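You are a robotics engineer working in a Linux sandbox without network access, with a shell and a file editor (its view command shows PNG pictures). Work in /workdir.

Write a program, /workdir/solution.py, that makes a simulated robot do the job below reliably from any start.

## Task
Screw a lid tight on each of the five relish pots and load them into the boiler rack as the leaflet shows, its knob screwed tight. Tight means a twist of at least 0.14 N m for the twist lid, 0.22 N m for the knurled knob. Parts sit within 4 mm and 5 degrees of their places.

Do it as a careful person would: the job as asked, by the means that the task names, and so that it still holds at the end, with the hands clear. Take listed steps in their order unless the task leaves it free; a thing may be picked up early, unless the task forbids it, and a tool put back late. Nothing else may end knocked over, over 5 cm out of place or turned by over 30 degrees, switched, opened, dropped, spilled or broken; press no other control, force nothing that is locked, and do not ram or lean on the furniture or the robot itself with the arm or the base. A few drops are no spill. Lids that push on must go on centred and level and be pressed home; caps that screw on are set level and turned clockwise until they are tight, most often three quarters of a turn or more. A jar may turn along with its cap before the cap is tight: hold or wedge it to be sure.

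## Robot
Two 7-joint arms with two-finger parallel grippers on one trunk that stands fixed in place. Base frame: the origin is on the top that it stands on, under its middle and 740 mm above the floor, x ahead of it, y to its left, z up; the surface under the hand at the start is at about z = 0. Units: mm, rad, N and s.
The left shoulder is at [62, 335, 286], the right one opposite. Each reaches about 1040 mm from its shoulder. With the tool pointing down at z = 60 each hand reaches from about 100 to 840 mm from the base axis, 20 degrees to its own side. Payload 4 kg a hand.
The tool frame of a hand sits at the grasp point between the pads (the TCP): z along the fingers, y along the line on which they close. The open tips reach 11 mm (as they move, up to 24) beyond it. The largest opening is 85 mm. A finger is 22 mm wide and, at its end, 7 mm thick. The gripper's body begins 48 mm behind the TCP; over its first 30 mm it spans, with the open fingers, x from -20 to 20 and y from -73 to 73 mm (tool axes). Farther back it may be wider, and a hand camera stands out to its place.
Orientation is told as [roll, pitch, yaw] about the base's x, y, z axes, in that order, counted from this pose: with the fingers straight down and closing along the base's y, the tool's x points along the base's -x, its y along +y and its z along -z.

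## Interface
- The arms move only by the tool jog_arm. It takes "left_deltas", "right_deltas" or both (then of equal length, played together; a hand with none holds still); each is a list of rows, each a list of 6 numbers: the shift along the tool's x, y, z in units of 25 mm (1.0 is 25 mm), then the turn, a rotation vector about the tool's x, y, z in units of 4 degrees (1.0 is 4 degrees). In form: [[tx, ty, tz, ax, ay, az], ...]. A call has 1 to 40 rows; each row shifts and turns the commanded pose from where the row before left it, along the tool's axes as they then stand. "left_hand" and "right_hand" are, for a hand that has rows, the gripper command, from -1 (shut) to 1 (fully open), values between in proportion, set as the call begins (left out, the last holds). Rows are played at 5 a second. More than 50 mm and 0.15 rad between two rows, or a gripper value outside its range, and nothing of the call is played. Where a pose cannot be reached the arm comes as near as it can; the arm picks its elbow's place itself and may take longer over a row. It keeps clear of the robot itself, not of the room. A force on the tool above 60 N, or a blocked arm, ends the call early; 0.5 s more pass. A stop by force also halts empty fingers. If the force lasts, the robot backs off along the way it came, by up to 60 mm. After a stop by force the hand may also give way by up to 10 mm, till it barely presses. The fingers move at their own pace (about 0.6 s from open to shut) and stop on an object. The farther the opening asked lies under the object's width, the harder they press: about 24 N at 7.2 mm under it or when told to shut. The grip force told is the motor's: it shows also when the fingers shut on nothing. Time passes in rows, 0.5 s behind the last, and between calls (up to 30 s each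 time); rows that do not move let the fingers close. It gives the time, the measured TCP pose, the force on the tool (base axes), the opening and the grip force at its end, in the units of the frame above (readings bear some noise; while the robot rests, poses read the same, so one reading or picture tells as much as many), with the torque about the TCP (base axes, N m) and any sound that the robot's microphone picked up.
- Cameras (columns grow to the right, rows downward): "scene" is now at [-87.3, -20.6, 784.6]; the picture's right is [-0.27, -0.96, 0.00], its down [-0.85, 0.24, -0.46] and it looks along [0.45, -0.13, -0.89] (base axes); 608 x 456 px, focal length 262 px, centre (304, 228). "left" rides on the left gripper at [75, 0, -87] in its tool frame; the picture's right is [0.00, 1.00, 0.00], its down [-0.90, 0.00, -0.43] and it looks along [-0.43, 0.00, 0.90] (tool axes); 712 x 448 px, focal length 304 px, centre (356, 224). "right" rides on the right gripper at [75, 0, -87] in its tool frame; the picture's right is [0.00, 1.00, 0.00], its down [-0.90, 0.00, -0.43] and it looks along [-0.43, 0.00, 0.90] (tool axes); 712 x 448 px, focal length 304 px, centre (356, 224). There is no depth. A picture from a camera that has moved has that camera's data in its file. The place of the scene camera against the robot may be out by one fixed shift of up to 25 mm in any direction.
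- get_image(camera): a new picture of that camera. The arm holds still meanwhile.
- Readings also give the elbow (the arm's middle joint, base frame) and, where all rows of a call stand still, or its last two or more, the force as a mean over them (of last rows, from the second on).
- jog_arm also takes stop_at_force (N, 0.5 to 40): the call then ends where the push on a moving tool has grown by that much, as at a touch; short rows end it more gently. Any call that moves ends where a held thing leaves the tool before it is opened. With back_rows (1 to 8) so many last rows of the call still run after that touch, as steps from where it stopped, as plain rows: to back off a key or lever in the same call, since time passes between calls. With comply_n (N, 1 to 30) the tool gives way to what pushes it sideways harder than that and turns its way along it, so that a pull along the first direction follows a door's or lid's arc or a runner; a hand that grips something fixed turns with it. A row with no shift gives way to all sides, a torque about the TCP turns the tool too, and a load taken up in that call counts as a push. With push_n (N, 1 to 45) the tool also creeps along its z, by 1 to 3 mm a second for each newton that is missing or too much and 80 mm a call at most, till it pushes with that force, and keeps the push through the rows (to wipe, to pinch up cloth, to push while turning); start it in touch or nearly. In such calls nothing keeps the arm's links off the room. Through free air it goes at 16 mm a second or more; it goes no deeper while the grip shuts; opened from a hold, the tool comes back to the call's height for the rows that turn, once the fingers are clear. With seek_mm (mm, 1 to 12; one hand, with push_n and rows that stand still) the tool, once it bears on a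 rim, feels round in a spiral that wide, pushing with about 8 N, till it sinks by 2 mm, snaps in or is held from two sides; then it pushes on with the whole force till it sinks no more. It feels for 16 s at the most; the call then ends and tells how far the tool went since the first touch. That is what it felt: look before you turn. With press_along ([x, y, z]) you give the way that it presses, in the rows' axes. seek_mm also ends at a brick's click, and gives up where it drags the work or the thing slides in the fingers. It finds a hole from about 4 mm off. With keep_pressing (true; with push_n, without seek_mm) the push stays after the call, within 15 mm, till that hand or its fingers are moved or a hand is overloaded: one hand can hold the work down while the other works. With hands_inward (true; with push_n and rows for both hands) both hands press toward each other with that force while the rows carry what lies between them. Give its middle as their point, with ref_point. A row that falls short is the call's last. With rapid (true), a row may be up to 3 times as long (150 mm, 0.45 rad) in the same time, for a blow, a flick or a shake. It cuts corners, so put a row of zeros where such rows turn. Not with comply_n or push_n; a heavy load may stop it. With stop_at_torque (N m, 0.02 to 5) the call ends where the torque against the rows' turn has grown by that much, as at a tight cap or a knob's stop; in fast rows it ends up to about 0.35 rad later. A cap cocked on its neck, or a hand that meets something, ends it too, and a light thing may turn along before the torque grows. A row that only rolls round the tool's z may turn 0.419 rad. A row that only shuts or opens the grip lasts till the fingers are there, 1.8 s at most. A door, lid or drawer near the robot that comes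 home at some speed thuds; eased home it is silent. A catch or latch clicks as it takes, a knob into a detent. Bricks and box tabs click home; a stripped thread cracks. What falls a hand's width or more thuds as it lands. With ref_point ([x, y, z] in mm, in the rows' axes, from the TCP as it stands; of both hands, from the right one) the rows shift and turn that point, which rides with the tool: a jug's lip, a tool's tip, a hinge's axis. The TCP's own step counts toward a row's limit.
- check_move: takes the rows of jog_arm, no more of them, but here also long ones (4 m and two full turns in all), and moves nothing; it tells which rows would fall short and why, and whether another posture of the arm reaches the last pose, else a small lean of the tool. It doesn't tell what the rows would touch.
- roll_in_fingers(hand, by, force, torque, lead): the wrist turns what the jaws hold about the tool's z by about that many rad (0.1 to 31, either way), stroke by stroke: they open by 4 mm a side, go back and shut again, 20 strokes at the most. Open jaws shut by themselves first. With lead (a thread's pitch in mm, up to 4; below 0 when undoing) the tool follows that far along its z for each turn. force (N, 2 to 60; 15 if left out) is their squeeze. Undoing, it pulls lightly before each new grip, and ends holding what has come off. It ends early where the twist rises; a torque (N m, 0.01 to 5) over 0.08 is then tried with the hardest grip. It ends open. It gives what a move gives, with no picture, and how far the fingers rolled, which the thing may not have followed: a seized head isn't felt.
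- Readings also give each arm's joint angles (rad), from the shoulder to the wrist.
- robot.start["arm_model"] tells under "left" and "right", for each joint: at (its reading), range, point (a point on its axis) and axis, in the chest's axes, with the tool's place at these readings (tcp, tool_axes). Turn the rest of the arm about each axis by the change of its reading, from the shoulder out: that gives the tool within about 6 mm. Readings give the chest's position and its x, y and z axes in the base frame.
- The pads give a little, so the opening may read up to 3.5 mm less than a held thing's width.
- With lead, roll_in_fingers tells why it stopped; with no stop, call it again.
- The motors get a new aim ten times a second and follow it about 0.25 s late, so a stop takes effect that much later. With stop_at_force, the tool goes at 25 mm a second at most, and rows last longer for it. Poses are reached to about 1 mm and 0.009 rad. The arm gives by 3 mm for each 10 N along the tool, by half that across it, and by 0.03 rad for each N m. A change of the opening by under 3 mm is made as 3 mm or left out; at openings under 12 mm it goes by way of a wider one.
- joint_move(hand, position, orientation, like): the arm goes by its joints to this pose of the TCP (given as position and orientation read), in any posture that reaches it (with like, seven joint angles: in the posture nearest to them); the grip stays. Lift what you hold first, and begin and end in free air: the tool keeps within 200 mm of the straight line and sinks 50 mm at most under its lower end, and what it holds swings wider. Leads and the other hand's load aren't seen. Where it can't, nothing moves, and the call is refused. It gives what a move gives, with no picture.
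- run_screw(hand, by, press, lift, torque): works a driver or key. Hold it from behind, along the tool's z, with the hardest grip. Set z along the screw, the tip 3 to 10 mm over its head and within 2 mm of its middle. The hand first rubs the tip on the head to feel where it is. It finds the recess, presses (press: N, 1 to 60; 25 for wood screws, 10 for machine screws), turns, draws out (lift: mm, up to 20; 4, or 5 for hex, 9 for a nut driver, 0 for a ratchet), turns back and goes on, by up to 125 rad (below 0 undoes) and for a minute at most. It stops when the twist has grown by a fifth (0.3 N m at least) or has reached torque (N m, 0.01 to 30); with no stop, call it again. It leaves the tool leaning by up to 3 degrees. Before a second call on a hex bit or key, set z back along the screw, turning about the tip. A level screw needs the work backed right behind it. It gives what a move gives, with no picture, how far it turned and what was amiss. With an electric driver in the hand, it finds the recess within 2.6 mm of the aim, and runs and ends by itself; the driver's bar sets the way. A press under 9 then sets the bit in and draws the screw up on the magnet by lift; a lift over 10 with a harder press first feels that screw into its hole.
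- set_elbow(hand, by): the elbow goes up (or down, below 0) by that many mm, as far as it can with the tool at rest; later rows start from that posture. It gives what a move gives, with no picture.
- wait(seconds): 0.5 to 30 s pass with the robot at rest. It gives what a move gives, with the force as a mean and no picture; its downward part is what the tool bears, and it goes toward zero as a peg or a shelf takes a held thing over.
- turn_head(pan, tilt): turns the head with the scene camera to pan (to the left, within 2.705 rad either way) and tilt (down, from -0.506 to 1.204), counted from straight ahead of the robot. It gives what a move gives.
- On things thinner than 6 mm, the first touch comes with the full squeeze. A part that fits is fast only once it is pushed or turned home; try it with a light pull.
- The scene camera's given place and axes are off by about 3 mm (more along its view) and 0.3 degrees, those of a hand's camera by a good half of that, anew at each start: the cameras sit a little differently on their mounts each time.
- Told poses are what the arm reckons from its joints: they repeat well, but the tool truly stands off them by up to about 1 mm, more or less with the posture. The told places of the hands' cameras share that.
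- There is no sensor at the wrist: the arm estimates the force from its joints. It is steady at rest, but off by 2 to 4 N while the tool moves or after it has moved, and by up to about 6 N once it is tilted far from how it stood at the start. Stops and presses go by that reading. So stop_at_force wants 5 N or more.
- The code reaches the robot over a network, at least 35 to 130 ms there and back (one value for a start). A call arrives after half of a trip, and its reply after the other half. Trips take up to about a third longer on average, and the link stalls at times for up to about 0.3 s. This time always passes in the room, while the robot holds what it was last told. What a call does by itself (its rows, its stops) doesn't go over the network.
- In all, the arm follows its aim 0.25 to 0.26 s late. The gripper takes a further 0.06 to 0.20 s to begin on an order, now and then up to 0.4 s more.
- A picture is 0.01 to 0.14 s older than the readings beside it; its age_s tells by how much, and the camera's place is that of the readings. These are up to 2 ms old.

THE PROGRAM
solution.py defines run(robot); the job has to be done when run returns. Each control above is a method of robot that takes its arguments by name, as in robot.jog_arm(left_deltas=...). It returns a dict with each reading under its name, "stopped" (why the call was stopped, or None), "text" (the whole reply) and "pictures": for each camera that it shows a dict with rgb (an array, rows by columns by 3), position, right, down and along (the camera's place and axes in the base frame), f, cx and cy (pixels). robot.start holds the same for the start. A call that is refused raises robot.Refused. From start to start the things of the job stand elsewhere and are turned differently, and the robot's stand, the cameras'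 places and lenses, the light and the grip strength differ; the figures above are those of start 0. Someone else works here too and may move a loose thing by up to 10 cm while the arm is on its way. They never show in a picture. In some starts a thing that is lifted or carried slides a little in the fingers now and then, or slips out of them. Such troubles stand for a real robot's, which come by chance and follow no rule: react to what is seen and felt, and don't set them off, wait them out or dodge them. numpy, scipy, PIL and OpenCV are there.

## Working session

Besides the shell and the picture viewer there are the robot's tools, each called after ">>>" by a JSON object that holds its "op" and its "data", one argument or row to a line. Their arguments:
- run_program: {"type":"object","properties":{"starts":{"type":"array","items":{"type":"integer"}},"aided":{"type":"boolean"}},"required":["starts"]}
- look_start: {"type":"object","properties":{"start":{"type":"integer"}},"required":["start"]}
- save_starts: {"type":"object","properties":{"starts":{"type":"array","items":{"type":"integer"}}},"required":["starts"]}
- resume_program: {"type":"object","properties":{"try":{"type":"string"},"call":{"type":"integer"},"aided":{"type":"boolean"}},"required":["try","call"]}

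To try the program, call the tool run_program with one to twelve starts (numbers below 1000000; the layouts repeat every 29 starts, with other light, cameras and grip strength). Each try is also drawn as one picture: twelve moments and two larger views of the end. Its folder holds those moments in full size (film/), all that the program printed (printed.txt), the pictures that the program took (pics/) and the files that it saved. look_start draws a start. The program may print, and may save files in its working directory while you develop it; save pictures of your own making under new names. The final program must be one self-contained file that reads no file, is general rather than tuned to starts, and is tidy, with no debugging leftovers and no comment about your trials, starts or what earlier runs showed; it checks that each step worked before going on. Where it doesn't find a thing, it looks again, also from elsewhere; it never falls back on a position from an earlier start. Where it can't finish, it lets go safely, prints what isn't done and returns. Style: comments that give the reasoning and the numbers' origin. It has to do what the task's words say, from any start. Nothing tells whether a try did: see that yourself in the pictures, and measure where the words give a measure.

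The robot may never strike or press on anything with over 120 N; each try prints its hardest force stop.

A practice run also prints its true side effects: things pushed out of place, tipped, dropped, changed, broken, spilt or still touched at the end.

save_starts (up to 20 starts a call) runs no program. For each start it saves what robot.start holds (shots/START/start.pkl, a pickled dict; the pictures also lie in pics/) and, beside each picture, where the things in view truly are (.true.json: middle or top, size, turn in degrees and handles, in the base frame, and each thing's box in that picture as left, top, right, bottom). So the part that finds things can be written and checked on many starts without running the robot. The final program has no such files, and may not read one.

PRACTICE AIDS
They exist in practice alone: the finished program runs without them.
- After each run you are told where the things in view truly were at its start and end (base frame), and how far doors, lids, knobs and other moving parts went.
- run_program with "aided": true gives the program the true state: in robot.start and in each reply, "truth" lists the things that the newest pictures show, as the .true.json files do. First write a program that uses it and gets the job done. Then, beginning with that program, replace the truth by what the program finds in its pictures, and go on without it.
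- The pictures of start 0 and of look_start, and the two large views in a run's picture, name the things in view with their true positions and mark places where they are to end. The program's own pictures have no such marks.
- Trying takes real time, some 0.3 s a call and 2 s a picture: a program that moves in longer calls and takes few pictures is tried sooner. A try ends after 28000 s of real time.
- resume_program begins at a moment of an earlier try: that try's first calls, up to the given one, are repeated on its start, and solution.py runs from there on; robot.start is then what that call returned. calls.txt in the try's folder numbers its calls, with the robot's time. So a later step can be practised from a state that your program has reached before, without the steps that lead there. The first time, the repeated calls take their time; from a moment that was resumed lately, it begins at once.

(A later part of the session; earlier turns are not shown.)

```bash
cd /workdir && cat src/2_eyes.py
```

```text
# ---------------------------------------------------------------------------- outlines

@dataclass(frozen=True, eq=False)
class Rim:
    """Points along an upright wall that has this colour on its inside.

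    Points and outward normals are complex numbers, x + iy, in the thing's own frame. Where the
    wall faces the camera its outline is its bottom edge, elsewhere its top edge.
    """
    colour: str
    points: np.ndarray
    normals: np.ndarray
    bottom: object
    top: object
    depth: float = 20.0   # how far inside the wall the colour is sure


def round_rim(colour, radius, bottom, top, count, middles=(0,), depth=20.0):
    """The rim of a cylinder; a radius below zero stands for a bore."""
    spokes = np.exp(2j * pi * np.arange(count) / count)
    points = np.concatenate([middle + abs(radius) * spokes for middle in middles])
    return Rim(colour, points, np.tile(np.sign(radius) * spokes, len(middles)), bottom, top, depth)


def ring_rims(middles, count):
    return [round_rim("blue", radius, 19, 29, count, middles, depth=1.0) for radius in (30.5, -28.5)]


# For each kind its rims, and the least mean contrast that tells it from a chance likeness. Radii
# and heights are those at which the colours' edges show in close pictures. The relish is seen
# through the pot's mouth: the glass bounds it on the near side, its own level on the far side.
OUTLINES = {
    RACK: ([round_rim("grey", 94, 0, 4, 90)], 0.45),
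    DISC: ([round_rim("blue", 67.5, 1.5, 2.7, 60)], 0.45),
    DIVIDER: (ring_rims(RING_ORBIT * np.exp(1j * FIFTH * np.arange(5)), 12), 0.12),
    POT: ([round_rim("relish", 21.1, 68, 63, 36)], 0.3),
    LID: ([round_rim("gold", 25.8, -0.7, 9, 36)], 0.3),
    KNOB: ([round_rim("black", 17, 27, 28.5, 32)], 0.45),
    CLOSED_POT: ([round_rim("gold", 25.8, 58.6, 68.3, 36)], 0.3),
}
# The rack's holes lie on four circles, each with a hole in each of the five straight rows.
HOLES = np.vstack([circle(radius, PLATE_TOP, count) for radius, count in ((30, 10), (46, 15), (62, 20), (78, 25))])

# The ways in which a place (x, y, z, angle) may be free, each scaled to shift an outline by a mm.
SLIDES, RISES, TURNS = [[1, 0, 0, 0], [0, 1, 0, 0]], [[0, 0, 1, 0]], [[0, 0, 0, 1 / RING_ORBIT]]


def hull(thing, margin=3.0):
    """Points whose hull encloses the thing; of a post or hub only as much as of the part under it."""
    radius, top = thing.kind.solids[0]
    return thing.foot + np.vstack([circle(radius + margin, z, 20) for z in (0, top + margin)])


def finger_hulls(opening):
    """The pads and the links behind them, in tool axes, as the hand camera shows them."""
    tip, face = tip_reach(opening), opening / 2
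    pad = (face - 1, tip + 1), (face + 8, tip + 1), (face + 16, tip - 6), (face - 1, tip - 40), (face + 16, tip - 40)
    link = (face - 4, tip - 36), (face + 33, tip - 44), (4, -56), (face + 36, -75), (4, -75)
    return [np.array([(x, side * y, z) for x in (-half, half) for y, z in corners])
            for corners, half in ((pad, 12), (link, 20)) for side in (1, -1)]


class Leaflet:
    """The leaflet on its stand: a wedge, given by the middle of its lower edge and the way it leans."""
    HALF_WIDTH, DEPTH, HEIGHT, LEAN = 210.0, 193.0, 265.0, radians(30)

    def __init__(self, front, angle):
        self.front, self.back, self.along = front, heading(angle), heading(angle + pi / 2)

    @classmethod
    def rims(cls):
        """Its lower edge, and the lower half of its sides, which have the table behind them."""
        across, up = np.linspace(-1, 1, 12) * (cls.HALF_WIDTH - 15), np.linspace(15, 140, 6)
        sides = [Rim("paper", up * np.tan(cls.LEAN) + side * cls.HALF_WIDTH, np.full(6, side), up, up)
                 for side in (1j, -1j)]
        return [Rim("paper", 1j * across, np.full(12, -1 + 0j), 0, 0), *sides]

    def hull(self):
        profile = (-3, 0), (self.DEPTH, 0), (self.HEIGHT * np.tan(self.LEAN), self.HEIGHT + 5)
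        return np.array([self.front + side * (self.HALF_WIDTH + 5) * self.along + back * self.back + z * UP
                         for side in (1, -1) for back, z in profile])

    def distance(self, points):
        offsets = points - self.front
        behind, beside = offsets @ self.back, np.abs(offsets @ self.along) - self.HALF_WIDTH
        across = np.maximum(behind - self.DEPTH, offsets[:, 2] * sin(self.LEAN) - behind * cos(self.LEAN))
        outside = np.where((beside > 0) & (across > 0), np.hypot(beside, across), np.maximum(beside, across))
        return np.maximum(outside, offsets[:, 2] - self.HEIGHT)


class Table:
    """The table's top, which lies square to the robot."""

    def __init__(self, low, high):
        self.low, self.high = low, high
        self.edges = [(heading(0), high[0]), (heading(pi / 2), high[1]),
                      (heading(pi), -low[0]), (heading(-pi / 2), -low[1])]

    def grid(self, step, margin):
        axes = [np.arange(low + margin, high - margin, step) for low, high in zip(self.low, self.high)]
        return np.stack(np.meshgrid(*axes, 0.0, indexing="ij"), axis=-1).reshape(-1, 3)


# ---------------------------------------------------------------------------- pictures

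def ramp(values, low, high):
    return np.clip((values - low) / (high - low), 0, 1)


def lattice(counts):
    return np.array(list(product(*(range(-count, count + 1) for count in counts))), float)


class Picture:
    """A picture with its geometry, and maps of how much each pixel looks like each material."""

    def __init__(self, shot, tints):
        """tints counts the yellowish tints in all of this camera's pictures; this one is added."""
        self.position = np.array(shot["position"], float)
        self.axes = np.array([shot["right"], shot["down"], shot["along"]], float)
        self.focal, self.centre = shot["f"], np.array([shot["cx"], shot["cy"]]) - 0.5
        # The ratios of red and blue to green do not change with the light's strength, and a
        # camera's cast only shifts their logarithms. The table has the commonest yellowish tint.
        red, green, blue = cv2.split(np.log(cv2.GaussianBlur(np.float32(shot["rgb"]), (0, 0), 0.7) + 4))
        red, blue, lit = red - green, blue - green, green > np.log(50)
        counts, reds, blues = np.histogram2d(red[lit], blue[lit], tints.shape, ((-0.27, 0.33), (-0.63, -0.23)))
        tints += counts
        row, column = np.unravel_index(cv2.GaussianBlur(tints, (0, 0), 1.5).argmax(), tints.shape)
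        # Blue, grey, the table and gold lie near one line of tints, at a yellow of -0.9, 0, 1 and 2.
        # Red tells how far off that line a pixel is, and light how much brighter than the table nearby.
        self.yellow = 1 + (float(blues[column:column + 2].mean()) - blue) / 0.4
        self.red = (red - float(reds[row:row + 2].mean())) / 0.4 - 0.25 * (self.yellow - 1)
        table = np.float32(lit & (np.hypot(self.yellow - 1, self.red) < 0.2))
        usual = (green * (table + 1e-3)).sum() / (table + 1e-3).sum()
        self.light = green - (cv2.blur(green * table, (121, 121)) + 0.02 * usual) / (cv2.blur(table, (121, 121)) + 0.02)
        self.hidden = np.zeros(green.shape, np.uint8)
        self.maps = {}

    def paint(self, colour):
        yellow, red, light = self.yellow, self.red, self.light
        match colour:
            case "table":
                return ramp(np.hypot(yellow - 1, 2 * red), 0.6, 0.3) * ramp(light, -1.0, -0.7)
            case "paper":
                return 1 - self.paint("table")
            case "gold":   # its highlights are paler, but brighter than the table
                return np.maximum(ramp(yellow, 1.1, 1.9), ramp(light, 0.15, 0.35) * ramp(yellow, 0.4, 0.8))
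            case "relish":   # from pale pink in a highlight to deep red
                return 1.3 * np.sqrt(ramp(red, 0.1, 2.4))
            case "blue":
                return ramp(yellow + red, 0.9, -1.2)
            case "grey":
                return ramp(yellow, 0.95, 0.05) * ramp(yellow, -0.7, -0.3) * ramp(red, 0.5, 0.2)
            case "black":   # its top is a dull grey, its sides mirror the table darkly
                return ramp(0.6 * (1 - yellow) - light, 0.4, 1.4) * ramp(yellow, -0.7, -0.3) * ramp(red, 0.5, 0.2)
            case "light":
                return light

    def project(self, points):
        seen = (points - self.position) @ self.axes.T
        return np.clip(self.centre + self.focal * seen[..., :2] / np.maximum(seen[..., 2:], 1), -30000, 30000)

    def without(self, hulls):
        """The same picture, less what these hulls cover."""
        picture = copy(self)
        picture.hidden, picture.maps = self.hidden.copy(), {}
        for points in hulls:
            if ((points - self.position) @ self.axes[2]).max() > 1:
                cv2.fillConvexPoly(picture.hidden, cv2.convexHull(np.int32(self.project(points))), 1)
        return picture

    def sample(self, colour, points):
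        """The colour's strength at rows of points; NaN where they are hidden or out of view."""
        if colour not in self.maps:
            self.maps[colour] = np.float32(np.where(self.hidden, np.nan, self.paint(colour)))
        pixels = np.float32(self.project(points))
        return np.vstack([cv2.remap(self.maps[colour], part, None, cv2.INTER_LINEAR, borderValue=np.nan)
                          for part in np.array_split(pixels, len(pixels) // 30000 + 1)])

    def contrast(self, rims, places, gap):
        """How much more colour there is just inside the rims than outside, for places (x, y, z, angle)."""
        middles, turns = places[:, :1] + 1j * places[:, 1:2], np.exp(1j * places[:, 3:])
        # An edge is smeared over a pixel or so to each side.
        gap = np.maximum(gap, 1.2 * np.linalg.norm(places[:, :3] - self.position, axis=1, keepdims=True) / self.focal)
        parts = []
        for rim in rims:
            points, normals = middles + rim.points * turns, rim.normals * turns
            facing = ((complex(*self.position[:2]) - points) * normals.conj()).real > 0
            z = places[:, 2:3] + np.where(facing, rim.bottom, rim.top)
            inside, outside = (self.sample(rim.colour, np.dstack([xy.real, xy.imag, z]))
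                               for xy in (points - np.minimum(gap, rim.depth) * normals, points + gap * normals))
            parts.append(inside - outside)
        return np.hstack(parts)

    def scores(self, rims, places, gap):
        """The mean contrast for each place, with what is hidden counted as none."""
        return np.concatenate([np.nan_to_num(self.contrast(rims, part, gap)).mean(axis=1)
                               for part in np.array_split(places, len(places) // 1000 + 1)])

    def shows(self, kind, place, in_view=0.55):
        """Whether this share of the outline is in view there, and stands out well enough."""
        rims, least = OUTLINES[kind]
        contrast = self.contrast(rims, place[None], 1.5)
        return np.isfinite(contrast).mean() >= in_view and np.nanmean(contrast) > least

    def bare(self, thing):
        """Whether mostly the table shows where the thing's body or hub would be."""
        radius, top = thing.kind.solids[-1]
        body = thing.foot + np.array([circle(0.7 * radius, z, 6) for z in np.linspace(0, top, 4)])
        return np.nan_to_num(self.sample("table", body)).mean() > 0.55


def fit(pictures, rims, places, step, moves):
    """The place where the rims show best: the best of these, refined along the moves in ever finer steps."""
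    while True:
        best, step = places[sum(picture.scores(rims, places, 0.75 * step) for picture in pictures).argmax()], step / 2
        if step < 0.1:
            return best
        places = best + step * lattice([2] * len(moves)) @ moves


def fit_near(picture, thing, reach, moves=SLIDES):
    """The place where the thing shows best, within that reach of where it is thought to be."""
    step, moves = min(4.0, reach / 2), moves + TURNS * (thing.kind is DIVIDER)
    counts = [int(np.ceil(reach / step))] * 2 + [int(min(reach / step, 9))] * (len(moves) - 2)
    return fit([picture], OUTLINES[thing.kind][0], [*thing.foot, thing.angle] + step * lattice(counts) @ moves,
               step, moves)


def sightings(picture, table, kinds):
    """The things on the table that the picture shows. What one covers cannot be taken for another."""
    found, grid = [], table.grid(5, margin=15)
    for kind in kinds:
        rims, least = OUTLINES[kind]
        radius, top = kind.solids[-1]
        coloured = np.nan_to_num(picture.sample(rims[0].colour, grid[:, None] + circle(0.7 * radius, top, 3)))
        angles = np.radians(np.arange(0, 72, 4)) if kind is DIVIDER else [0.0]
        places = np.array([(*foot, angle) for foot in grid[coloured.max(axis=1) > 0.5] for angle in angles])
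        if not len(places):
            continue
        scores = picture.scores(rims, places, 4.0)
        for _ in range(kind.count + 5):
            if scores.max() < least / 2.5:
                break
            first = places[scores.argmax()]
            scores[np.hypot(*(places - first)[:, :2].T) < 1.7 * kind.radius] = 0
            place = fit_near(picture, Thing(kind, first[:3], first[3]), 4)
            thing = Thing(kind, place[:3], place[3], blur=np.linalg.norm(place[:3] - picture.position) / 100)
            if picture.shows(kind, place, in_view=0.85) and not picture.bare(thing):
                found.append(thing)
                picture = picture.without([hull(thing, margin=-3.0)])
    return found


class Eyes:
    """Takes the pictures, and keeps the room's list of things in line with them."""

    def __init__(self, link, room):
        self.link, self.room = link, room
        self.tints = defaultdict(lambda: np.zeros((60, 40)))
        self.shifts = defaultdict(lambda: np.zeros(3))   # each camera's true place less the told one

    def take(self, camera):
        picture = Picture(self.link.call("get_image", camera=camera)["pictures"][camera], self.tints[camera])
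        return picture.without([self.room.leaflet.hull()] if self.room.leaflet else [])

    def from_head(self, pan):
        self.link.call("turn_head", pan=pan, tilt=1.15)
        picture = self.take("scene")
        picture.position += self.shifts["scene"]
        # The black fingertips would pass for the knob.
        box = np.array(list(product((-45, 45), (-95, 95), (-130, 40))))
        return picture.without([arm.at + box @ arm.axes.T for arm in self.room.arms])

    def from_hand(self, arm):
        picture = self.take(arm.name)
        picture.position += self.shifts[arm.name] @ picture.axes
        picture.hidden[-25:] = 1   # the palm
        return picture.without([arm.at + points @ arm.axes.T for points in finger_hulls(arm.width)])

    # ------------------------------------------------------------------ the first survey

    def map_room(self, from_head, from_hands):
        """Find the table, the leaflet and the things, and how far the head camera's told place is out."""
        for _ in range(2):
            self.room.table = self.find_table(from_head + from_hands)
            self.room.leaflet = self.find_leaflet(from_head + from_hands)
            far, near = ([picture.without([self.room.leaflet.hull()]) for picture in pictures]
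                         for pictures in (from_head, from_hands))
            if not self.shifts["scene"].any():
                self.shifts["scene"] = self.head_shift(far, near)
                for picture in from_head:
                    picture.position += self.shifts["scene"]
        for picture in far + near:
            self.update(picture)

    @staticmethod
    def find_table(pictures):
        """The largest yellow patch; its neighbours are of other colours."""
        xs, ys = np.arange(-700, 1500, 10.0), np.arange(-1200, 1200, 10.0)
        plane = np.stack(np.meshgrid(xs, ys, 0.0, indexing="ij"), axis=-1)[:, :, 0]
        yellow = np.any([picture.sample("table", plane) > 0.7 for picture in pictures], axis=0)
        count, patches, sizes, _ = cv2.connectedComponentsWithStats(
            cv2.morphologyEx(np.uint8(yellow), cv2.MORPH_OPEN, np.ones((5, 5))))
        if count < 2:
            raise Trouble("no table in sight")
        top = patches == 1 + sizes[1:, cv2.CC_STAT_AREA].argmax()
        xs, ys = (axis[lengths > 0.25 * lengths.max()] for axis, lengths in ((xs, top.sum(1)), (ys, top.sum(0))))
        return Table((xs[0], ys[0]), (xs[-1], ys[-1]))

    def find_leaflet(self, pictures):
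        table = self.room.table
        places = np.array([(*foot, angle) for foot in table.grid(24, 60) for angle in np.arange(54) * 2 * pi / 54])
        # Its stand is on the table too, which rules out the table's own edges.
        backs = places[:, :2] + Leaflet.DEPTH * np.column_stack([np.cos(places[:, 3]), np.sin(places[:, 3])])
        places = places[((backs > table.low) & (backs < table.high)).all(axis=1)]
        place = fit(pictures, Leaflet.rims(), places, 24, SLIDES + [[0, 0, 0, 1 / Leaflet.HALF_WIDTH]])
        return Leaflet(place[:3], place[3])

    def head_shift(self, from_head, from_hands):
        """The shift that brings the things in the head's pictures onto those in the hands' pictures."""
        sure = [thing for picture in from_hands for thing in sightings(picture, self.room.table, FOUND_IN_ORDER)]
        slopes, misses = [], []
        for picture in from_head:
            for thing in sightings(picture, self.room.table, FOUND_IN_ORDER):
                ray = thing.foot + UP * thing.kind.solids[0][1] - picture.position
                for twin in sure:
                    if twin.kind is thing.kind and apart(twin.foot, thing.foot) < 50:
                        slopes += [[1, 0, -ray[0] / ray[2]], [0, 1, -ray[1] / ray[2]]]
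                        misses += list((twin.foot - thing.foot)[:2])
        slopes = np.reshape(slopes, (-1, 3))
        return least_squares(lambda shift: [*(slopes @ shift - misses), *(shift / 8)], np.zeros(3),
                             loss="soft_l1", f_scale=3).x

    def calibrate(self, arm, pictures, rack):
        """The rack stands at one place on the table, so where it seems to be tells the camera's error."""
        seeming = [fit_near(picture, rack, 8, SLIDES + RISES)[:3] for picture in pictures]
        slopes = [np.hstack([np.eye(3)[:, :2], -picture.axes.T]) for picture in pictures]
        x, y, *shift = np.linalg.lstsq(np.vstack(slopes), np.hstack(seeming), rcond=None)[0]
        rack.foot = np.array([x, y, 0.0])
        self.shifts[arm.name] += shift

    # ------------------------------------------------------------------ keeping track

    def update(self, picture):
        """Add what is newly in sight, move what has been moved, and forget what is gone."""
        room = self.room
        picture = picture.without(map(hull, room.loaded))
        seen = sightings(picture, room.table, [kind for kind in FOUND_IN_ORDER if kind is not RACK or not room.loaded])
        room.loose = [thing for thing in room.loose if thing.kind is RACK or not picture.bare(thing)
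                      or any(new.kind is thing.kind and apart(new.foot, thing.foot) < thing.kind.radius for new in seen)]
        for new in seen:
            old = min(room.known(new.kind), key=lambda old: apart(old.foot, new.foot), default=None)
            if not old or (new.kind is not RACK and apart(old.foot, new.foot) > 1.7 * new.kind.radius):
                room.loose.append(new)
            elif new.blur < old.blur or apart(old.foot, new.foot) > new.blur + old.blur:
                old.foot, old.angle, old.blur = new.foot, new.angle, new.blur

    @staticmethod
    def measure(picture, thing, reach=8.0, in_view=0.55):
        """Fit the thing's place anew, within that reach; False if it does not show there."""
        place = fit_near(picture, thing, reach)
        if not picture.shows(thing.kind, place, in_view):
            return False
        thing.foot, thing.angle, thing.blur = place[:3], place[3], 1.0
        return True


FOUND_IN_ORDER = (RACK, DISC, DIVIDER, POT, LID, KNOB)
```

```bash
cd /workdir && cat src/3_room.py src/2_truth.py src/9_dev.py mk.sh
```

```text
# ---------------------------------------------------------------------------- the room

# The head's mast as the hand cameras show it: a round foot, a plate over it and a pole that leans back.
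MAST_FOOT = ((0, 0, 50, 42), (0, 0, 40, 92))
MAST = np.array([(x, y, 100, 15) for x in range(-96, 61, 12) for y in (-14, 14)]
                + [(*point, 24) for point in np.linspace((0, 0, 120), (-130, 0, 760), 30)])


def cylinder_gap(spheres, cylinders):
    """The least gap between spheres and cylinders (x, y, radius, top) that stand on the table."""
    if not len(cylinders):
        return np.inf
    cylinders = np.asarray(cylinders, float)
    out = np.linalg.norm(spheres[:, None, :2] - cylinders[:, :2], axis=2) - cylinders[:, 2]
    over = spheres[:, None, 2] - cylinders[:, 3]
    gap = np.where((out > 0) & (over > 0), np.hypot(out, over), np.maximum(out, over))
    return (gap - spheres[:, 3:]).min()


def sphere_gap(a, b):
    return (np.linalg.norm(a[:, None, :3] - b[:, :3], axis=2) - a[:, 3:] - b[:, 3]).min()


class Room:
    """What is known of the surroundings, and the ways through them."""

    def __init__(self, arms):
        self.arms = arms
        self.table = self.leaflet = None
        self.loose = []    # things on the table, the rack among them
        self.loaded = []   # things in the rack
        self.parked = {}   # the spheres of each arm where it rests

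    def rest(self, arm, pose, opening, load=None):
        """Note where this arm keeps still while the other one works."""
        hand, links = arm.spheres(pose, opening, load)
        self.parked[arm] = np.vstack([hand[::3] + [0, 0, 0, 10], links])

    def known(self, kind, things=None):
        return [thing for thing in (self.loose if things is None else things) if thing.kind is kind]

    def gap(self, arm, poses, opening, load=None, ignore=()):
        """The least room that the arm has in these poses, with the other arm parked."""
        bodies = [arm.spheres(pose, opening, load) for pose in poses]
        if any(body is None for body in bodies):
            return -np.inf
        hand, links = (np.vstack(part) for part in zip(*bodies))
        whole = np.vstack([hand, links])
        parts = [(*thing.foot[:2], radius, thing.foot[2] + top)
                 for thing in self.loose + self.loaded
                 if thing not in ignore and not (load and thing is load.thing)
                 for radius, top in thing.kind.solids]
        bases = [(*other.shoulder[:2], 48, 335) for other in self.arms]
        mast = min(cylinder_gap(hand, MAST_FOOT), sphere_gap(whole, MAST))
        rough = [cylinder_gap(hand, bases)]
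        rough += [sphere_gap(whole, spheres) for other, spheres in self.parked.items() if other is not arm]
        if self.leaflet:
            rough.append((self.leaflet.distance(whole[:, :3]) - whole[:, 3]).min())
            rough.append(self.wall_gap(np.vstack([hand, links[links[:, 2] > 520]])))
        # The less well a thing's shape and place are known, the more is kept away from it.
        return min(cylinder_gap(hand, parts), mast - 5, min(rough) - 12)

    def wall_gap(self, spheres):
        """The wall stands at least 30 mm behind that edge of the table which lies behind the leaflet."""
        normal, limit = max(self.table.edges, key=lambda edge: edge[0] @ self.leaflet.back)
        return (limit + 30 - spheres[:, :3] @ normal - spheres[:, 3]).min()

    def exits(self, arm, pose, opening, load):
        """Polar corners over all the parts that the hand gets to from this pose in a straight line.

        It goes straight up, up and towards the shoulder, or up and back along the fingers.
        """
        least = min(self.gap(arm, [pose], opening, load), 4) - 4
        slants = [UP, UP - 0.4 * heading(arm.azimuth(pose.at))]
        slants += [UP - 0.6 * np.sign(pose.lean) * heading(pose.yaw)] if abs(pose.lean) > 0.1 else []
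        for shift in [0 * UP] + [rise * slant for rise in (40, 80, 120, 180, 260) for slant in slants]:
            if (self.overhead(arm, pose.moved(shift), opening, load)
                    and self.gap(arm, line(pose, pose.moved(shift), 15.0), opening, load) > least):
                yield arm.polar(pose.moved(shift))

    @staticmethod
    def overhead(arm, pose, opening, load):
        body = arm.spheres(pose, opening, load)
        return body is not None and (body[0][:, 2] - body[0][:, 3]).min() > STUD_TOP + 10

    def way(self, arm, goal, shunned=()):
        """The polar corners of a clear way to the goal, or None. shunned are ways not to take again.

        It crosses over all the parts, since they may have been moved. An A* search picks the
        crossing, with a wide margin if there is one.
        """
        opening = arm.load.thing.kind.width if arm.load else arm.opening
        first, last = arm.polar(arm.pose), arm.polar(goal)

        def gap(a, b):
            return self.gap(arm, arm.sweep([a, b], 25.0), opening, arm.load)

        def length(a, b):
            return np.linalg.norm((a - b) * [(a[1] + b[1]) / 2, 1, 1, 150, 300])

        starts, ends = (list(self.exits(arm, pose, opening, arm.load)) for pose in (arm.pose, goal))
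        between = product(np.linspace(first[0], last[0], 3), (190, 330, 480, 640), (210, 320, 420),
                          {first[3], 0, last[3]}, {first[4], last[4]})
        corners = starts + ends + [corner for corner in np.array(list(between))
                                   if self.overhead(arm, arm.cartesian(corner), opening, arm.load)]
        taken = {(tuple(a), tuple(b)) for way in shunned for a, b in zip(way[1:-2], way[2:-1])}
        rooms = [self.gap(arm, [arm.cartesian(corner)], opening, arm.load) for corner in corners]
        for margin in (15, 0, -8):
            usable = {index for index, room in enumerate(rooms) if room > margin}
            finals = usable & set(range(len(starts), len(starts + ends)))
            queue = [(0, length(first, corners[index]), [index]) for index in usable if index < len(starts)]
            heapq.heapify(queue)
            for _ in range(400 if finals else 0):
                while queue and queue[0][2][-1] not in usable:
                    heapq.heappop(queue)
                if not queue:
                    break
                _, cost, chain = heapq.heappop(queue)
                here = corners[chain[-1]]
                if len(chain) > 1:
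                    before = corners[chain[-2]]
                    if (tuple(before), tuple(here)) in taken or gap(before, here) <= margin:
                        continue
                if chain[-1] in finals:
                    return [first, *(corners[index] for index in chain), last]
                usable.remove(chain[-1])
                for index in usable:
                    further = cost + length(here, corners[index]) + 40
                    heapq.heappush(queue, (further + 1.5 * length(corners[index], last), further, chain + [index]))
        return None

    def free_places(self, thing):
        """Places on the table with room round them for the thing and a hand, and how much room."""
        places = self.table.grid(25, margin=thing.kind.radius + 30)
        others = [(*other.foot[:2], other.kind.radius) for other in self.loose if other is not thing]
        others = np.array(others + [(*arm.shoulder[:2], 48) for arm in self.arms] + [(10, 0, 65)])
        room = (np.linalg.norm(places[:, None, :2] - others[:, :2], axis=2) - others[:, 2]).min(axis=1)
        room = np.minimum(room, self.leaflet.distance(places)) - thing.kind.radius
        return [(place, space) for place, space in zip(places, room) if space > 20]


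NAMES={'boiler rack':RACK,'ring divider':DIVIDER,'relish pot':POT,'twist lid':LID,'clamp disc':DISC,'knurled knob':KNOB}
def true_things(truth):
    out=[]
    for t in truth:
        if t['name'] in NAMES:
            k=NAMES[t['name']]; foot=np.array([*t['centre'][:2],t['foot_top_z'][0]],float); a=radians(t['yaw'])
            if k is DIVIDER: a-=pi/2; foot-=6.3*heading(a)
            out.append(Thing(k,foot,a)); out[-1].tilt=t['tilt']
    return out
class Table:
    def __init__(s,lo,hi):
        s.lo,s.hi=lo,hi
        s.edges=[(heading(0),hi[0]),(heading(pi/2),hi[1]),(heading(pi),-lo[0]),(heading(-pi/2),-lo[1])]
    def grid(s,step,margin):
        return np.array([(x,y,0.) for x in np.arange(s.lo[0]+margin,s.hi[0]-margin,step) for y in np.arange(s.lo[1]+margin,s.hi[1]-margin,step)])
@dataclass
class Leaflet:
    front: np.ndarray
    back: np.ndarray
    def distance(self,P):
        d=P-self.front; behind=d@self.back; side=np.abs(d@np.cross(UP,self.back))-210
        faces=np.stack([side,np.maximum(behind-193,d[:,2]*0.5-behind*0.866),d[:,2]-265])
        return np.maximum(faces.max(0),np.linalg.norm(np.maximum(faces[:2],0),axis=0)*(faces[:2].max(0)>0)-1e9*(faces[:2].max(0)<=0))
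class Eyes:
    def __init__(s,link,room): s.link,s.room=link,room
    def shot(s,cam):
        o=s.link.call('get_image',camera=cam); p=dict(o['pictures'][cam]); p['truth']=o['truth']; return p
    def from_head(s,pan,tilt):
        s.link.call('turn_head',pan=pan,tilt=tilt); return s.shot('scene')
    def from_hand(s,arm): return s.shot(arm.name)
    def map_room(s,pics):
        X,Y=np.meshgrid(np.arange(-500,1400,10.),np.arange(-1000,1000,10.),indexing='ij'); P=np.stack([X,Y,0*X],-1); m=np.zeros(X.shape)
        for c in pics:
            d=P-np.array(c['position']); z=np.maximum(d@np.array(c['along']),1)
            u=(c['cx']+c['f']*(d@np.array(c['right']))/z).astype('f4'); v=(c['cy']+c['f']*(d@np.array(c['down']))/z).astype('f4')
            im=cv2.remap(np.ascontiguousarray(c['rgb']),u,v,cv2.INTER_LINEAR).astype(float)+1
            m+=(im[...,2]/im[...,1]<0.8)&(im[...,0]/im[...,1]<1.28)&(im[...,1]>80)
            for t in c['truth']:
                if t['name']=='leaflet' and t['size'][0]==420 and np.hypot(*t['centre'][:2])<750 and t['centre'][0]>300:
                    b=heading(radians(t['yaw'])+pi/2); s.room.leaflet=Leaflet(np.array([*t['centre'][:2],0])-96*b,b)
            s.update(c)
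        m=cv2.morphologyEx((m>0).astype('u1'),cv2.MORPH_OPEN,np.ones((5,5)))
        n,lab,st,_=cv2.connectedComponentsWithStats(m); k=1+np.argmax(st[1:,4]); m=lab==k
        xs=X[:,0][m.sum(1)>20]; ys=Y[0][m.sum(0)>20]
        s.room.table=Table((xs.min(),ys.min()),(xs.max(),ys.max())); print('table',s.room.table.lo,s.room.table.hi,s.room.leaflet)
    def update(s,pic):
        seen=[t for t in true_things(pic['truth']) if t.foot[2]<2]
        for t in seen:
            k=[o for o in s.room.known(t.kind) if apart(o.foot,t.foot)<30]
            if k: k[0].foot,k[0].angle=t.foot,t.angle
            else:
                s.room.loose.append(t)
                old=[o for o in s.room.known(t.kind) if all(apart(o.foot,q.foot)>30 for q in seen)]
                if len(s.room.known(t.kind,s.room.loose+s.room.loaded))>t.kind.count and old: s.room.loose.remove(min(old,key=lambda o:apart(o.foot,t.foot)))
    def near(s,pic,kind,foot,d):
        k=[t for t in true_things(pic['truth']) if t.kind is (POT if kind is CLOSED_POT else kind) and apart(t.foot,foot)<d]
        return min(k,key=lambda t:np.linalg.norm(t.foot-foot)) if k else None
    def measure(s,pic,thing):
        t=s.near(pic,thing.kind,thing.foot,25)
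        if t and t.tilt<10: thing.foot,thing.angle=t.foot*[1,1,0],t.angle; return True
    def confirm(s,pic,thing): return s.near(pic,thing.kind,thing.foot,3) is not None
    def calibrate(s,*a): pass
    def measure_load(s,pic,arm):
        t=s.near(pic,arm.load.thing.kind,arm.load_foot(),30)
        if not t: return False
        d=t.foot-arm.load_foot()
        print('LOAD',t.kind.name,d.round(1),'tilt',t.tilt,'ang',round(np.degrees(wrap(t.angle-arm.pose.yaw-arm.load.angle)),1))
        if np.linalg.norm(d)>1.8: arm.load.offset=arm.axes.T@(t.foot-arm.at)*[1,0,1]
        return t.tilt<4 and (d[2]>-4 or t.kind is not LID)
    def measure_rack(s,pic,rack,divider):
        t=s.near(pic,RACK,rack.foot,130)
        if t: rack.foot,rack.angle=t.foot,t.angle
        if divider:
            t=s.near(pic,DIVIDER,rack.foot,30)
            if t: divider.foot,divider.angle=rack.foot+UP*4,divider.angle+wrap(t.angle-divider.angle,FIFTH)
        return True
    def measure_pot(s,pic,pot):
        t=s.near(pic,POT,pot.foot,20)
        if t: pot.foot=t.foot
        return bool(t)



# ======== development logging ========
import json as _json, time as _time, traceback as _tb
_SHORT={'boiler rack':'R','ring divider':'V','relish pot':'P','twist lid':'L','clamp disc':'D','knurled knob':'K'}
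class _Proxy:
    def __init__(s,robot):
        s._r=robot; s.start=robot.start; s.Refused=robot.Refused; s.n=0; s.log=open('log.txt','w'); s.pics=open('pics.jsonl','w'); s.job=None; s.last=robot.start; s.step=''
    def say(s,*a): print(*a,file=s.log); s.log.flush()
    def __getattr__(s,name):
        def f(**k):
            who='/'.join(x.name for x in _tb.extract_stack()[:-1] if x.name not in ('call','play','follow','f','run','attempt','<module>','_run','<lambda>','_run_module_as_main','_run_code','a2','shot','from_hand','main'))[-60:]
            try: o=getattr(s._r,name)(**k)
            except s.Refused as e:
                s.say('REFUSED',name,who,e); raise
            s.n+=1
            if name=='get_image':
                c=k['camera']; p=o['pictures'][c]; arm=[a for a in s.job.arms if a.name==c]
                ld=arm[0].load if arm else None
                rec=dict(n=s.n,step=s.step,who=who,cam=c,position=np.array(p['position']).tolist(),truth=o.get('truth'),
                  read={q:np.array(s.last[c+'_'+q]).tolist() for q in ('position','orientation','grip_width')} if arm else None,
                  load=dict(kind=ld.thing.kind.name,offset=ld.offset.tolist(),lean=float(ld.lean),angle=float(ld.angle)) if ld else None,
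                  things=[(t.kind.name,t.foot.tolist(),float(t.angle),t in s.job.room.loaded) for t in s.job.room.loose+s.job.room.loaded])
                print(_json.dumps(rec),file=s.pics); s.pics.flush(); s.say(s.n,'PIC',c,who)
            elif name=='check_move':
                if 'every row is in reach' not in o['text']: s.say(s.n,'CHECK',who,o['text'][:300].replace('\n',' | '))
            else:
                s.last=o
                h=k.get('hand') or ('left' if 'left_deltas' in k else 'right')
                ex=[l for l in o['text'].split('\n') if not l.startswith(('left_','right_','chest','clock','head','stopped')) and 'joints allow' not in l]
                opt={a:b for a,b in k.items() if 'deltas' not in a and a not in('hand','like','orientation','position','press_along')}
                rows=np.array(k.get(h+'_deltas',[[0]*6])).sum(0)*[25,25,25,4,4,4]
                tr=''; g='left' if h=='right' else 'right'
                if o.get('truth') and (o[h+'_position'][2]<145 or 'tighten_lid' in who):
                    tr=' '.join('%s(%d,%d,%d y%d t%d)'%(_SHORT[t['name']],*t['centre'][:2],t['foot_top_z'][0],t['yaw'],t['tilt']) for t in o['truth'] if t['name'] in _SHORT and (apart(t['centre'],o[h+'_position'])<25))
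                s.say(s.n,o['clock'],h[0],name[:5] if name!='jog_arm' else '',who[-34:],'dz%.0f a%.0f'%(rows[2],rows[5]),{a:round(b,2) for a,b in opt.items()} or '',o[h+'_position'],'F',o[h+'_wrist_force'],'Tz',o[h+'_ft_torque'][2],*(['other',o[g+'_wrist_force'],o[g+'_ft_torque'][2]] if 'tighten_lid' in who else []),'w',o[h+'_grip_width'],o[h+'_gripper_force'],'q',np.round(o[h+'_joint angles'],1).tolist(),('STOP '+o['stopped'][:110]) if o['stopped'] else '',ex or '',tr)
            return o
        return f
_run=run
def run(robot):
    import builtins
    px=_Proxy(robot); t0=_time.time()
    init,att=Job.__init__,Job.attempt
    def i2(self,r): px.job=self; init(self,r)
    def a2(self,name,step):
        px.step=name; px.say('=====',name,'call',px.n,'real %.0f cpu %.0f'%(_time.time()-t0,_time.process_time())); return att(self,name,step)
    Job.__init__,Job.attempt=i2,a2
    def pr(*a,**k):
        if 'file' not in k:
            px.say('>>>',*a)
            if a and str(a[0]).isupper(): return
        builtins.print(*a,**k)
    globals()['print']=pr
    try: _run(px)
    except Exception:
        px.say(_tb.format_exc()); raise
    px.say('===== end call',px.n,'real %.0f cpu %.0f'%(_time.time()-t0,_time.process_time()))
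    if px.last.get('truth') is not None:
        o=robot.get_image(camera='scene')
        px.say('END',' '.join('%s(%d,%d,%d y%d t%d)'%(_SHORT[t['name']],*t['centre'][:2],t['foot_top_z'][0],t['yaw'],t['tilt']) for t in o['truth'] if t['name'] in _SHORT))
#!/bin/bash
# mk.sh truth|dev|final
cd /workdir
case $1 in
 truth) cat src/1_model.py src/2_truth.py src/3_room.py src/4_job.py src/9_dev.py > solution.py;;
 dev) cat src/1_model.py src/2_eyes.py src/3_room.py src/4_job.py src/9_dev.py > solution.py;;
 final) cat src/1_model.py src/2_eyes.py src/3_room.py src/4_job.py > solution.py;;
esac
python -c "import solution"
```

```bash
cd /workdir && sed -n 1,330p src/4_job.py
```

```text
# ---------------------------------------------------------------------------- the job

LEANS = np.radians([0, -10, 12, -20, 24, -30, 34, 42, 50, 58, 65])   # tried in turn until a thing is in reach
LOOK_BACK = 130.0   # from so far behind a grasp the hand camera shows the largest part whole
SPARE = 16.0        # the fingers come down so much wider than the thing
LIFT = 15.0         # a thing leaves and nears the table straight up and down for so far
LID_STROKE = radians(60)     # the last 20 degrees of the thread, and what the pads give
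KNOB_STROKE = radians(225)   # five of the knob's eight flats, so that each grip meets two


@dataclass
class Grasp:
    arm: Arm
    pose: Pose
    merit: float


class Job:
    def __init__(self, robot):
        self.link = Link(robot)
        self.arms = [Arm(self.link, "left"), Arm(self.link, "right")]
        self.room = Room(self.arms)
        self.eyes = Eyes(self.link, self.room)
        self.parking = {}
        self.rack = self.divider = self.disc = self.knob = None
        self.pots, self.lids = {}, {}   # by the number of their ring
        self.working = None             # the arm that was last sent somewhere
        self.tried = Counter()          # how often each grasp was chosen: a repeat counts against it

    def steps(self):
        steps = [("finding the parts", self.begin), ("setting the divider", self.set_divider),
                 ("turning the divider", self.turn_divider)]
        steps += [(f"setting pot {n + 1}", self.set_pot) for n in range(POT.count)]
        for n in range(LID.count):
            steps += [(f"setting lid {n + 1}", self.set_lid), (f"tightening lid {n + 1}", self.tighten_lid),
                      (f"putting back pot {n + 1}", self.put_back)]
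        return steps + [("setting the disc", self.set_disc), ("setting the knob", self.set_knob),
                        ("tightening the knob", self.tighten_knob)]

    # ------------------------------------------------------------------ moving about

    def travel(self, arm, goal):
        """Park the other arm, then take a clear way to the goal."""
        self.park(self.other(arm))
        self.working = arm
        self.take_way(arm, goal)

    def take_way(self, arm, goal):
        shunned = []
        while len(shunned) < 6 and (way := self.room.way(arm, goal, shunned)):
            poses = arm.sweep(way, 28.0 if arm.load else 40.0)[1:]
            if arm.can_follow(poses):
                arm.follow(poses)
                arm.lift_elbow()
                return arm.go(goal) if np.linalg.norm(arm.at - goal.at) > 4 else None
            shunned.append(way)
        raise Trouble(f"no clear way for the {arm.name} arm")

    def other(self, arm):
        return self.arms[arm is self.arms[0]]

    def park(self, arm):
        if np.linalg.norm(arm.at - self.parking[arm].at) > 10:
            self.take_way(arm, self.parking[arm])

    @staticmethod
    def aloft(arm, outward, distance=380.0, lean=0.0):
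        """A pose high over the leaflet, so many degrees to the arm's own side."""
        azimuth = arm.side * radians(outward)
        return Pose(arm.shoulder + distance * heading(azimuth), azimuth, lean).level(400)

    # ------------------------------------------------------------------ finding things

    def begin(self):
        """Find the table, the leaflet and the parts, and true up the hand cameras on the rack."""
        for arm in self.arms:
            # Straight up first; turned inwards, the hand is then clear of a wall on either side.
            arm.go(arm.pose.level(400))
        for arm in sorted(self.arms, key=lambda arm: arm.side * arm.at[1], reverse=True):
            arm.unwind(self.aloft(arm, -10))
        pictures = [self.eyes.from_head(pan, 1.15) for pan in (-0.6, 0.6, 0.0)]
        for arm in self.arms:
            pictures.append(self.eyes.from_hand(arm))
            arm.go(self.aloft(arm, -10, 560, radians(35)))
            pictures.append(self.eyes.from_hand(arm))
            arm.go(self.aloft(arm, -10))
        self.eyes.map_room(pictures)
        for arm in self.arms:
            for pose in (self.aloft(arm, 25), self.aloft(arm, 10), self.aloft(arm, 0, 280), self.aloft(arm, -10, 280)):
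                self.parking[arm] = pose
                if self.room.wall_gap(arm.spheres(pose, WIDE_OPEN)[0]) > 30:
                    break
            self.room.rest(arm, self.parking[arm], WIDE_OPEN)
        self.search(KINDS)
        for arm in self.arms:
            self.true_up(arm)
        if not self.rack:
            raise Trouble("the rack is out of reach")

    def search(self, kinds):
        """Look from further places until all the parts of these kinds are accounted for."""
        def complete():
            things = self.room.loose + self.room.loaded
            return all(len(self.room.known(kind, things)) >= kind.count for kind in kinds)

        views = [(outward, distance, lean) for distance, lean in ((420, 0), (600, 25), (280, 0), (760, 45))
                 for outward in (-40, 30, -10, -75)]
        for view in views:
            for arm in self.arms:
                if complete():
                    return
                pose = self.aloft(arm, view[0], view[1], radians(view[2])).level(330)
                if self.room.gap(arm, [pose], WIDE_OPEN) > 10:
                    self.travel(arm, pose)
                    self.eyes.update(self.eyes.from_hand(arm))

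    def true_up(self, arm):
        """Look at the rack from two opposite sides: the camera's own error changes sign between them."""
        pictures = []
        for _ in range(5):
            if not self.room.known(RACK):
                self.search([RACK])
            if not self.room.known(RACK):
                raise Trouble("no rack in sight")
            rack = self.room.known(RACK)[0]
            twist = radians(80 if pictures else -80)
            pose = Pose(rack.foot + UP * 175, arm.azimuth(rack.foot) + twist)
            if self.room.gap(arm, [pose], WIDE_OPEN) < 10:
                return
            self.travel(arm, pose)
            picture = self.eyes.from_hand(arm)
            self.eyes.update(picture)
            if rack not in self.room.loose or apart(rack.foot, pose.at) > 12 and pictures:
                pictures = []
            elif self.eyes.measure(picture, rack):
                self.rack = rack
                pictures.append(picture)
            if len(pictures) == 2:
                return self.eyes.calibrate(arm, pictures, rack)
        raise Trouble("could not measure the rack")

    # ------------------------------------------------------------------ picking up and putting down

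    def room_at(self, arm, thing, pose):
        """The least gap as the open fingers come up to the thing along their own line."""
        poses = [pose.back(by) for by in (0, 15, 30, 55, 90)]
        return self.room.gap(arm, poses, thing.kind.width + SPARE, ignore=[thing])

    def grasp(self, arm, thing, foot, lean):
        """The best grasp with this lean on the thing at that place, or None."""
        grasps = []
        for twist in range(-105, 106, 15):
            pose = holding(thing.kind, foot, arm.azimuth(foot) + radians(twist), lean)
            if arm.joints(pose):
                gap = min(self.room_at(arm, thing, pose),
                          self.room.gap(arm, [pose.back(LOOK_BACK)], WIDE_OPEN, ignore=[thing]) - 4)
                # Room beyond 14 mm is no gain; twist, lean and a long reach all cost accuracy.
                cost = abs(twist) * (0.04 + 0.1 * abs(lean)) + 15 * abs(lean) + 0.01 * apart(foot, arm.shoulder)
                if gap > 2:
                    grasps.append(Grasp(arm, pose, min(gap, 14) - cost))
        for grasp in sorted(grasps, key=lambda grasp: -grasp.merit):
            load = Load(thing, grasp.pose.axes.T @ (foot - grasp.pose.at), lean, 0.0)
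            if any(True for _ in self.room.exits(arm, grasp.pose.raised(LIFT), thing.kind.width, load)):
                return grasp
        return None

    def plan(self, thing, serves):
        """A grasp for the thing, and a place to set it down first if the hand cannot take it straight in.

        serves(arm, lean) tells whether a hand that holds it so can put it into the rack.
        """
        def key(grasp):
            return thing, grasp.arm, grasp.pose.lean

        def worth(grasp):
            direct = bool(serves(grasp.arm, grasp.pose.lean))
            return grasp.merit + 40 * direct + 2 * (grasp.arm is self.working) - 10 * self.tried[key(grasp)]

        grasps = []
        for arm in self.arms:
            found = (self.grasp(arm, thing, thing.foot, lean) for lean in LEANS)
            grasps += islice(filter(None, found), 3)
        takers = [arm for arm in self.arms if serves(arm, 0.0)]
        for grasp in sorted(grasps, key=worth, reverse=True):
            if not self.room.way(grasp.arm, grasp.pose.back(LOOK_BACK)):
                continue
            direct = serves(grasp.arm, grasp.pose.lean)
            stopover = None if direct else self.resting_place(thing, grasp.arm, grasp.pose.lean, takers)
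            if direct or stopover:
                self.tried[key(grasp)] += 0.5
                return grasp, stopover
        raise Trouble(f"the {thing.kind.name} cannot be brought to the rack")

    def resting_place(self, thing, arm, lean, takers):
        """A free place and yaw where this hand can set the thing down and one of the takers take it."""
        def cost(entry):
            return apart(entry[0], thing.foot) + apart(entry[0], self.rack.foot) - 4 * min(entry[1], 60)

        def well_in_reach(taker, place):
            return 300 < apart(place, taker.shoulder) < 650

        for place, _ in sorted(self.room.free_places(thing), key=cost):
            if any(well_in_reach(taker, place) for taker in takers):
                giving = self.grasp(arm, thing, place, lean)
                if giving and any(self.grasp(taker, thing, place, 0.0) for taker in takers):
                    return place, giving.pose.yaw
        return None

    def fetch(self, kind, serves):
        """Get a thing of that kind into a hand that can put it into the rack; returns that hand."""
        near = self.rack.foot
        for _ in range(8):
            if not self.room.known(kind):
                self.search([kind])
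            if not self.room.known(kind):
                raise Trouble(f"no {kind.name} in sight")
            thing = min(self.room.known(kind), key=lambda thing: apart(thing.foot, near))
            near = thing.foot
            grasp, stopover = self.plan(thing, serves)
            if self.pick(grasp, thing):
                if not stopover:
                    return grasp.arm
                self.put_down(grasp.arm, *stopover)
                near = thing.foot
        raise Trouble(f"could not get hold of a {kind.name}")

    def pick(self, grasp, thing):
        """Look, grasp and lift. False if the thing was not where it was thought to be."""
        arm, kind, expected = grasp.arm, thing.kind, thing.foot
        arm.opening = WIDE_OPEN
        self.travel(arm, grasp.pose.back(LOOK_BACK))
        picture = self.eyes.from_hand(arm)
        self.eyes.update(picture)
        if thing not in self.room.loose or apart(thing.foot, expected) > 20:
            return False
        if not self.eyes.measure(picture, thing):
            self.room.loose.remove(thing)
            return False
        pose = holding(kind, thing.foot, grasp.pose.yaw, grasp.pose.lean)
        if self.room_at(arm, thing, pose) < 1:
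            return False
        # One more look with the tips just over it, since someone may have moved it meanwhile.
        arm.opening = kind.width + SPARE
        short = min((kind.height - kind.tips + 14) / cos(pose.lean), 60)
        arm.go(pose.back(LOOK_BACK - 30), pose.back(short), within=0.8)
        picture = self.eyes.from_hand(arm)
        # The force estimate jumps now and then, so a touch counts only if it comes again.
        if not self.eyes.confirm(picture, thing) or (arm.feel(pose, 3.5) and arm.feel(pose)):
            arm.go(pose.back(90))
            return False
        arm.grip(0)
        if abs(arm.width - kind.width) > 3.5:
            arm.grip(kind.width + SPARE)
            arm.go(pose.back(90))
            return False
        # The pads have drawn it to the middle between them.
        offset = arm.axes.T @ (thing.foot - arm.at) * [1, 0, 1]
        arm.load = Load(thing, offset, pose.lean, thing.angle - pose.yaw)
        self.room.loose.remove(thing)
        arm.go(pose.raised(LIFT), step=6)
        return True

    def check_hold(self, arm):
        """Take a picture and allow for any sliding in the fingers; returns the picture."""
        picture = self.eyes.from_hand(arm)
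        if abs(arm.width - arm.load.thing.kind.width) > 3.5 or not self.eyes.measure_load(picture, arm):
            raise Trouble(f"the {arm.load.thing.kind.name} has slipped in the fingers")
        return picture

    def put_down(self, arm, place, yaw):
        self.travel(arm, arm.pose_for(place + UP * LIFT, yaw))
        for _ in range(3):
            if not arm.feel(arm.pose_for(place - UP * 4, yaw)) or arm.load_foot()[2] < 3:
                break
        thing = self.let_go(arm, SPARE)
        thing.foot[2], thing.blur = 0.0, 3.0
        self.room.loose.append(thing)
        arm.go(arm.pose.back(90))

    @staticmethod
    def let_go(arm, spare):
        thing = arm.load.thing
        thing.foot, thing.angle = arm.load_foot(), arm.pose.yaw + arm.load.angle
        arm.load = None
        arm.grip(thing.kind.width + spare)
        return thing

    # ------------------------------------------------------------------ work at the rack

    def reaches(self, arm, kind, foot, yaws, lean=0.0):
        """Whether the hand has room to hold a thing at this seat, and over it, in all these yaws."""
        poses = [holding(kind, foot, yaw, lean) for yaw in yaws]
        poses += [pose.level(205) for pose in poses]
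        # The fingers' way between the loaded parts is fixed by the choice of yaws.
        ignore = self.room.loaded + ([] if kind is POT else [self.rack])
        return self.room.gap(arm, poses, kind.width + 7, ignore=ignore) > 3

    def bring(self, arm, aim, height, back=0.0):
        """Carry the load over its seat, and measure the rack and the hold there.

        aim() gives the seat and the yaw from what is known of the rack; so does this call.
        """
        for _ in range(4):
            seat, yaw = aim()
            self.travel(arm, arm.pose_for(seat, yaw).level(height).moved(-back * heading(yaw)))
            picture = self.check_hold(arm)
            if self.eyes.measure_rack(picture, self.rack, self.divider) and apart(aim()[0], seat) < 10:
                return picture
        raise Trouble("could not measure the rack")

    def insert(self, arm, seat, yaw, entry):
        """Lower the load to its seat. entry is the height of its foot where it could first catch."""
        seated = arm.pose_for(seat, yaw)
        arm.go(seated.level(arm.at[2]), seated.raised(entry - seat[2] + 7), within=0.6)
        for attempt in range(4):
            arm.feel(arm.pose.raised(seat[2] - 3 - arm.load_foot()[2]))
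            if arm.load_foot()[2] < seat[2] + 2.5:
                return
            if attempt < 3:
                arm.press(8, seek_mm=3 + attempt)
        raise Trouble(f"the {arm.load.thing.kind.name} does not go down to its seat")

    def leave(self, arm, spare):
        """Let go of the seated load and draw back; returns it."""
        thing = self.let_go(arm, spare)
        self.room.loaded.append(thing)
        arm.go(arm.pose.level(185))
        return thing

    def look_at_rack(self, arm):
```

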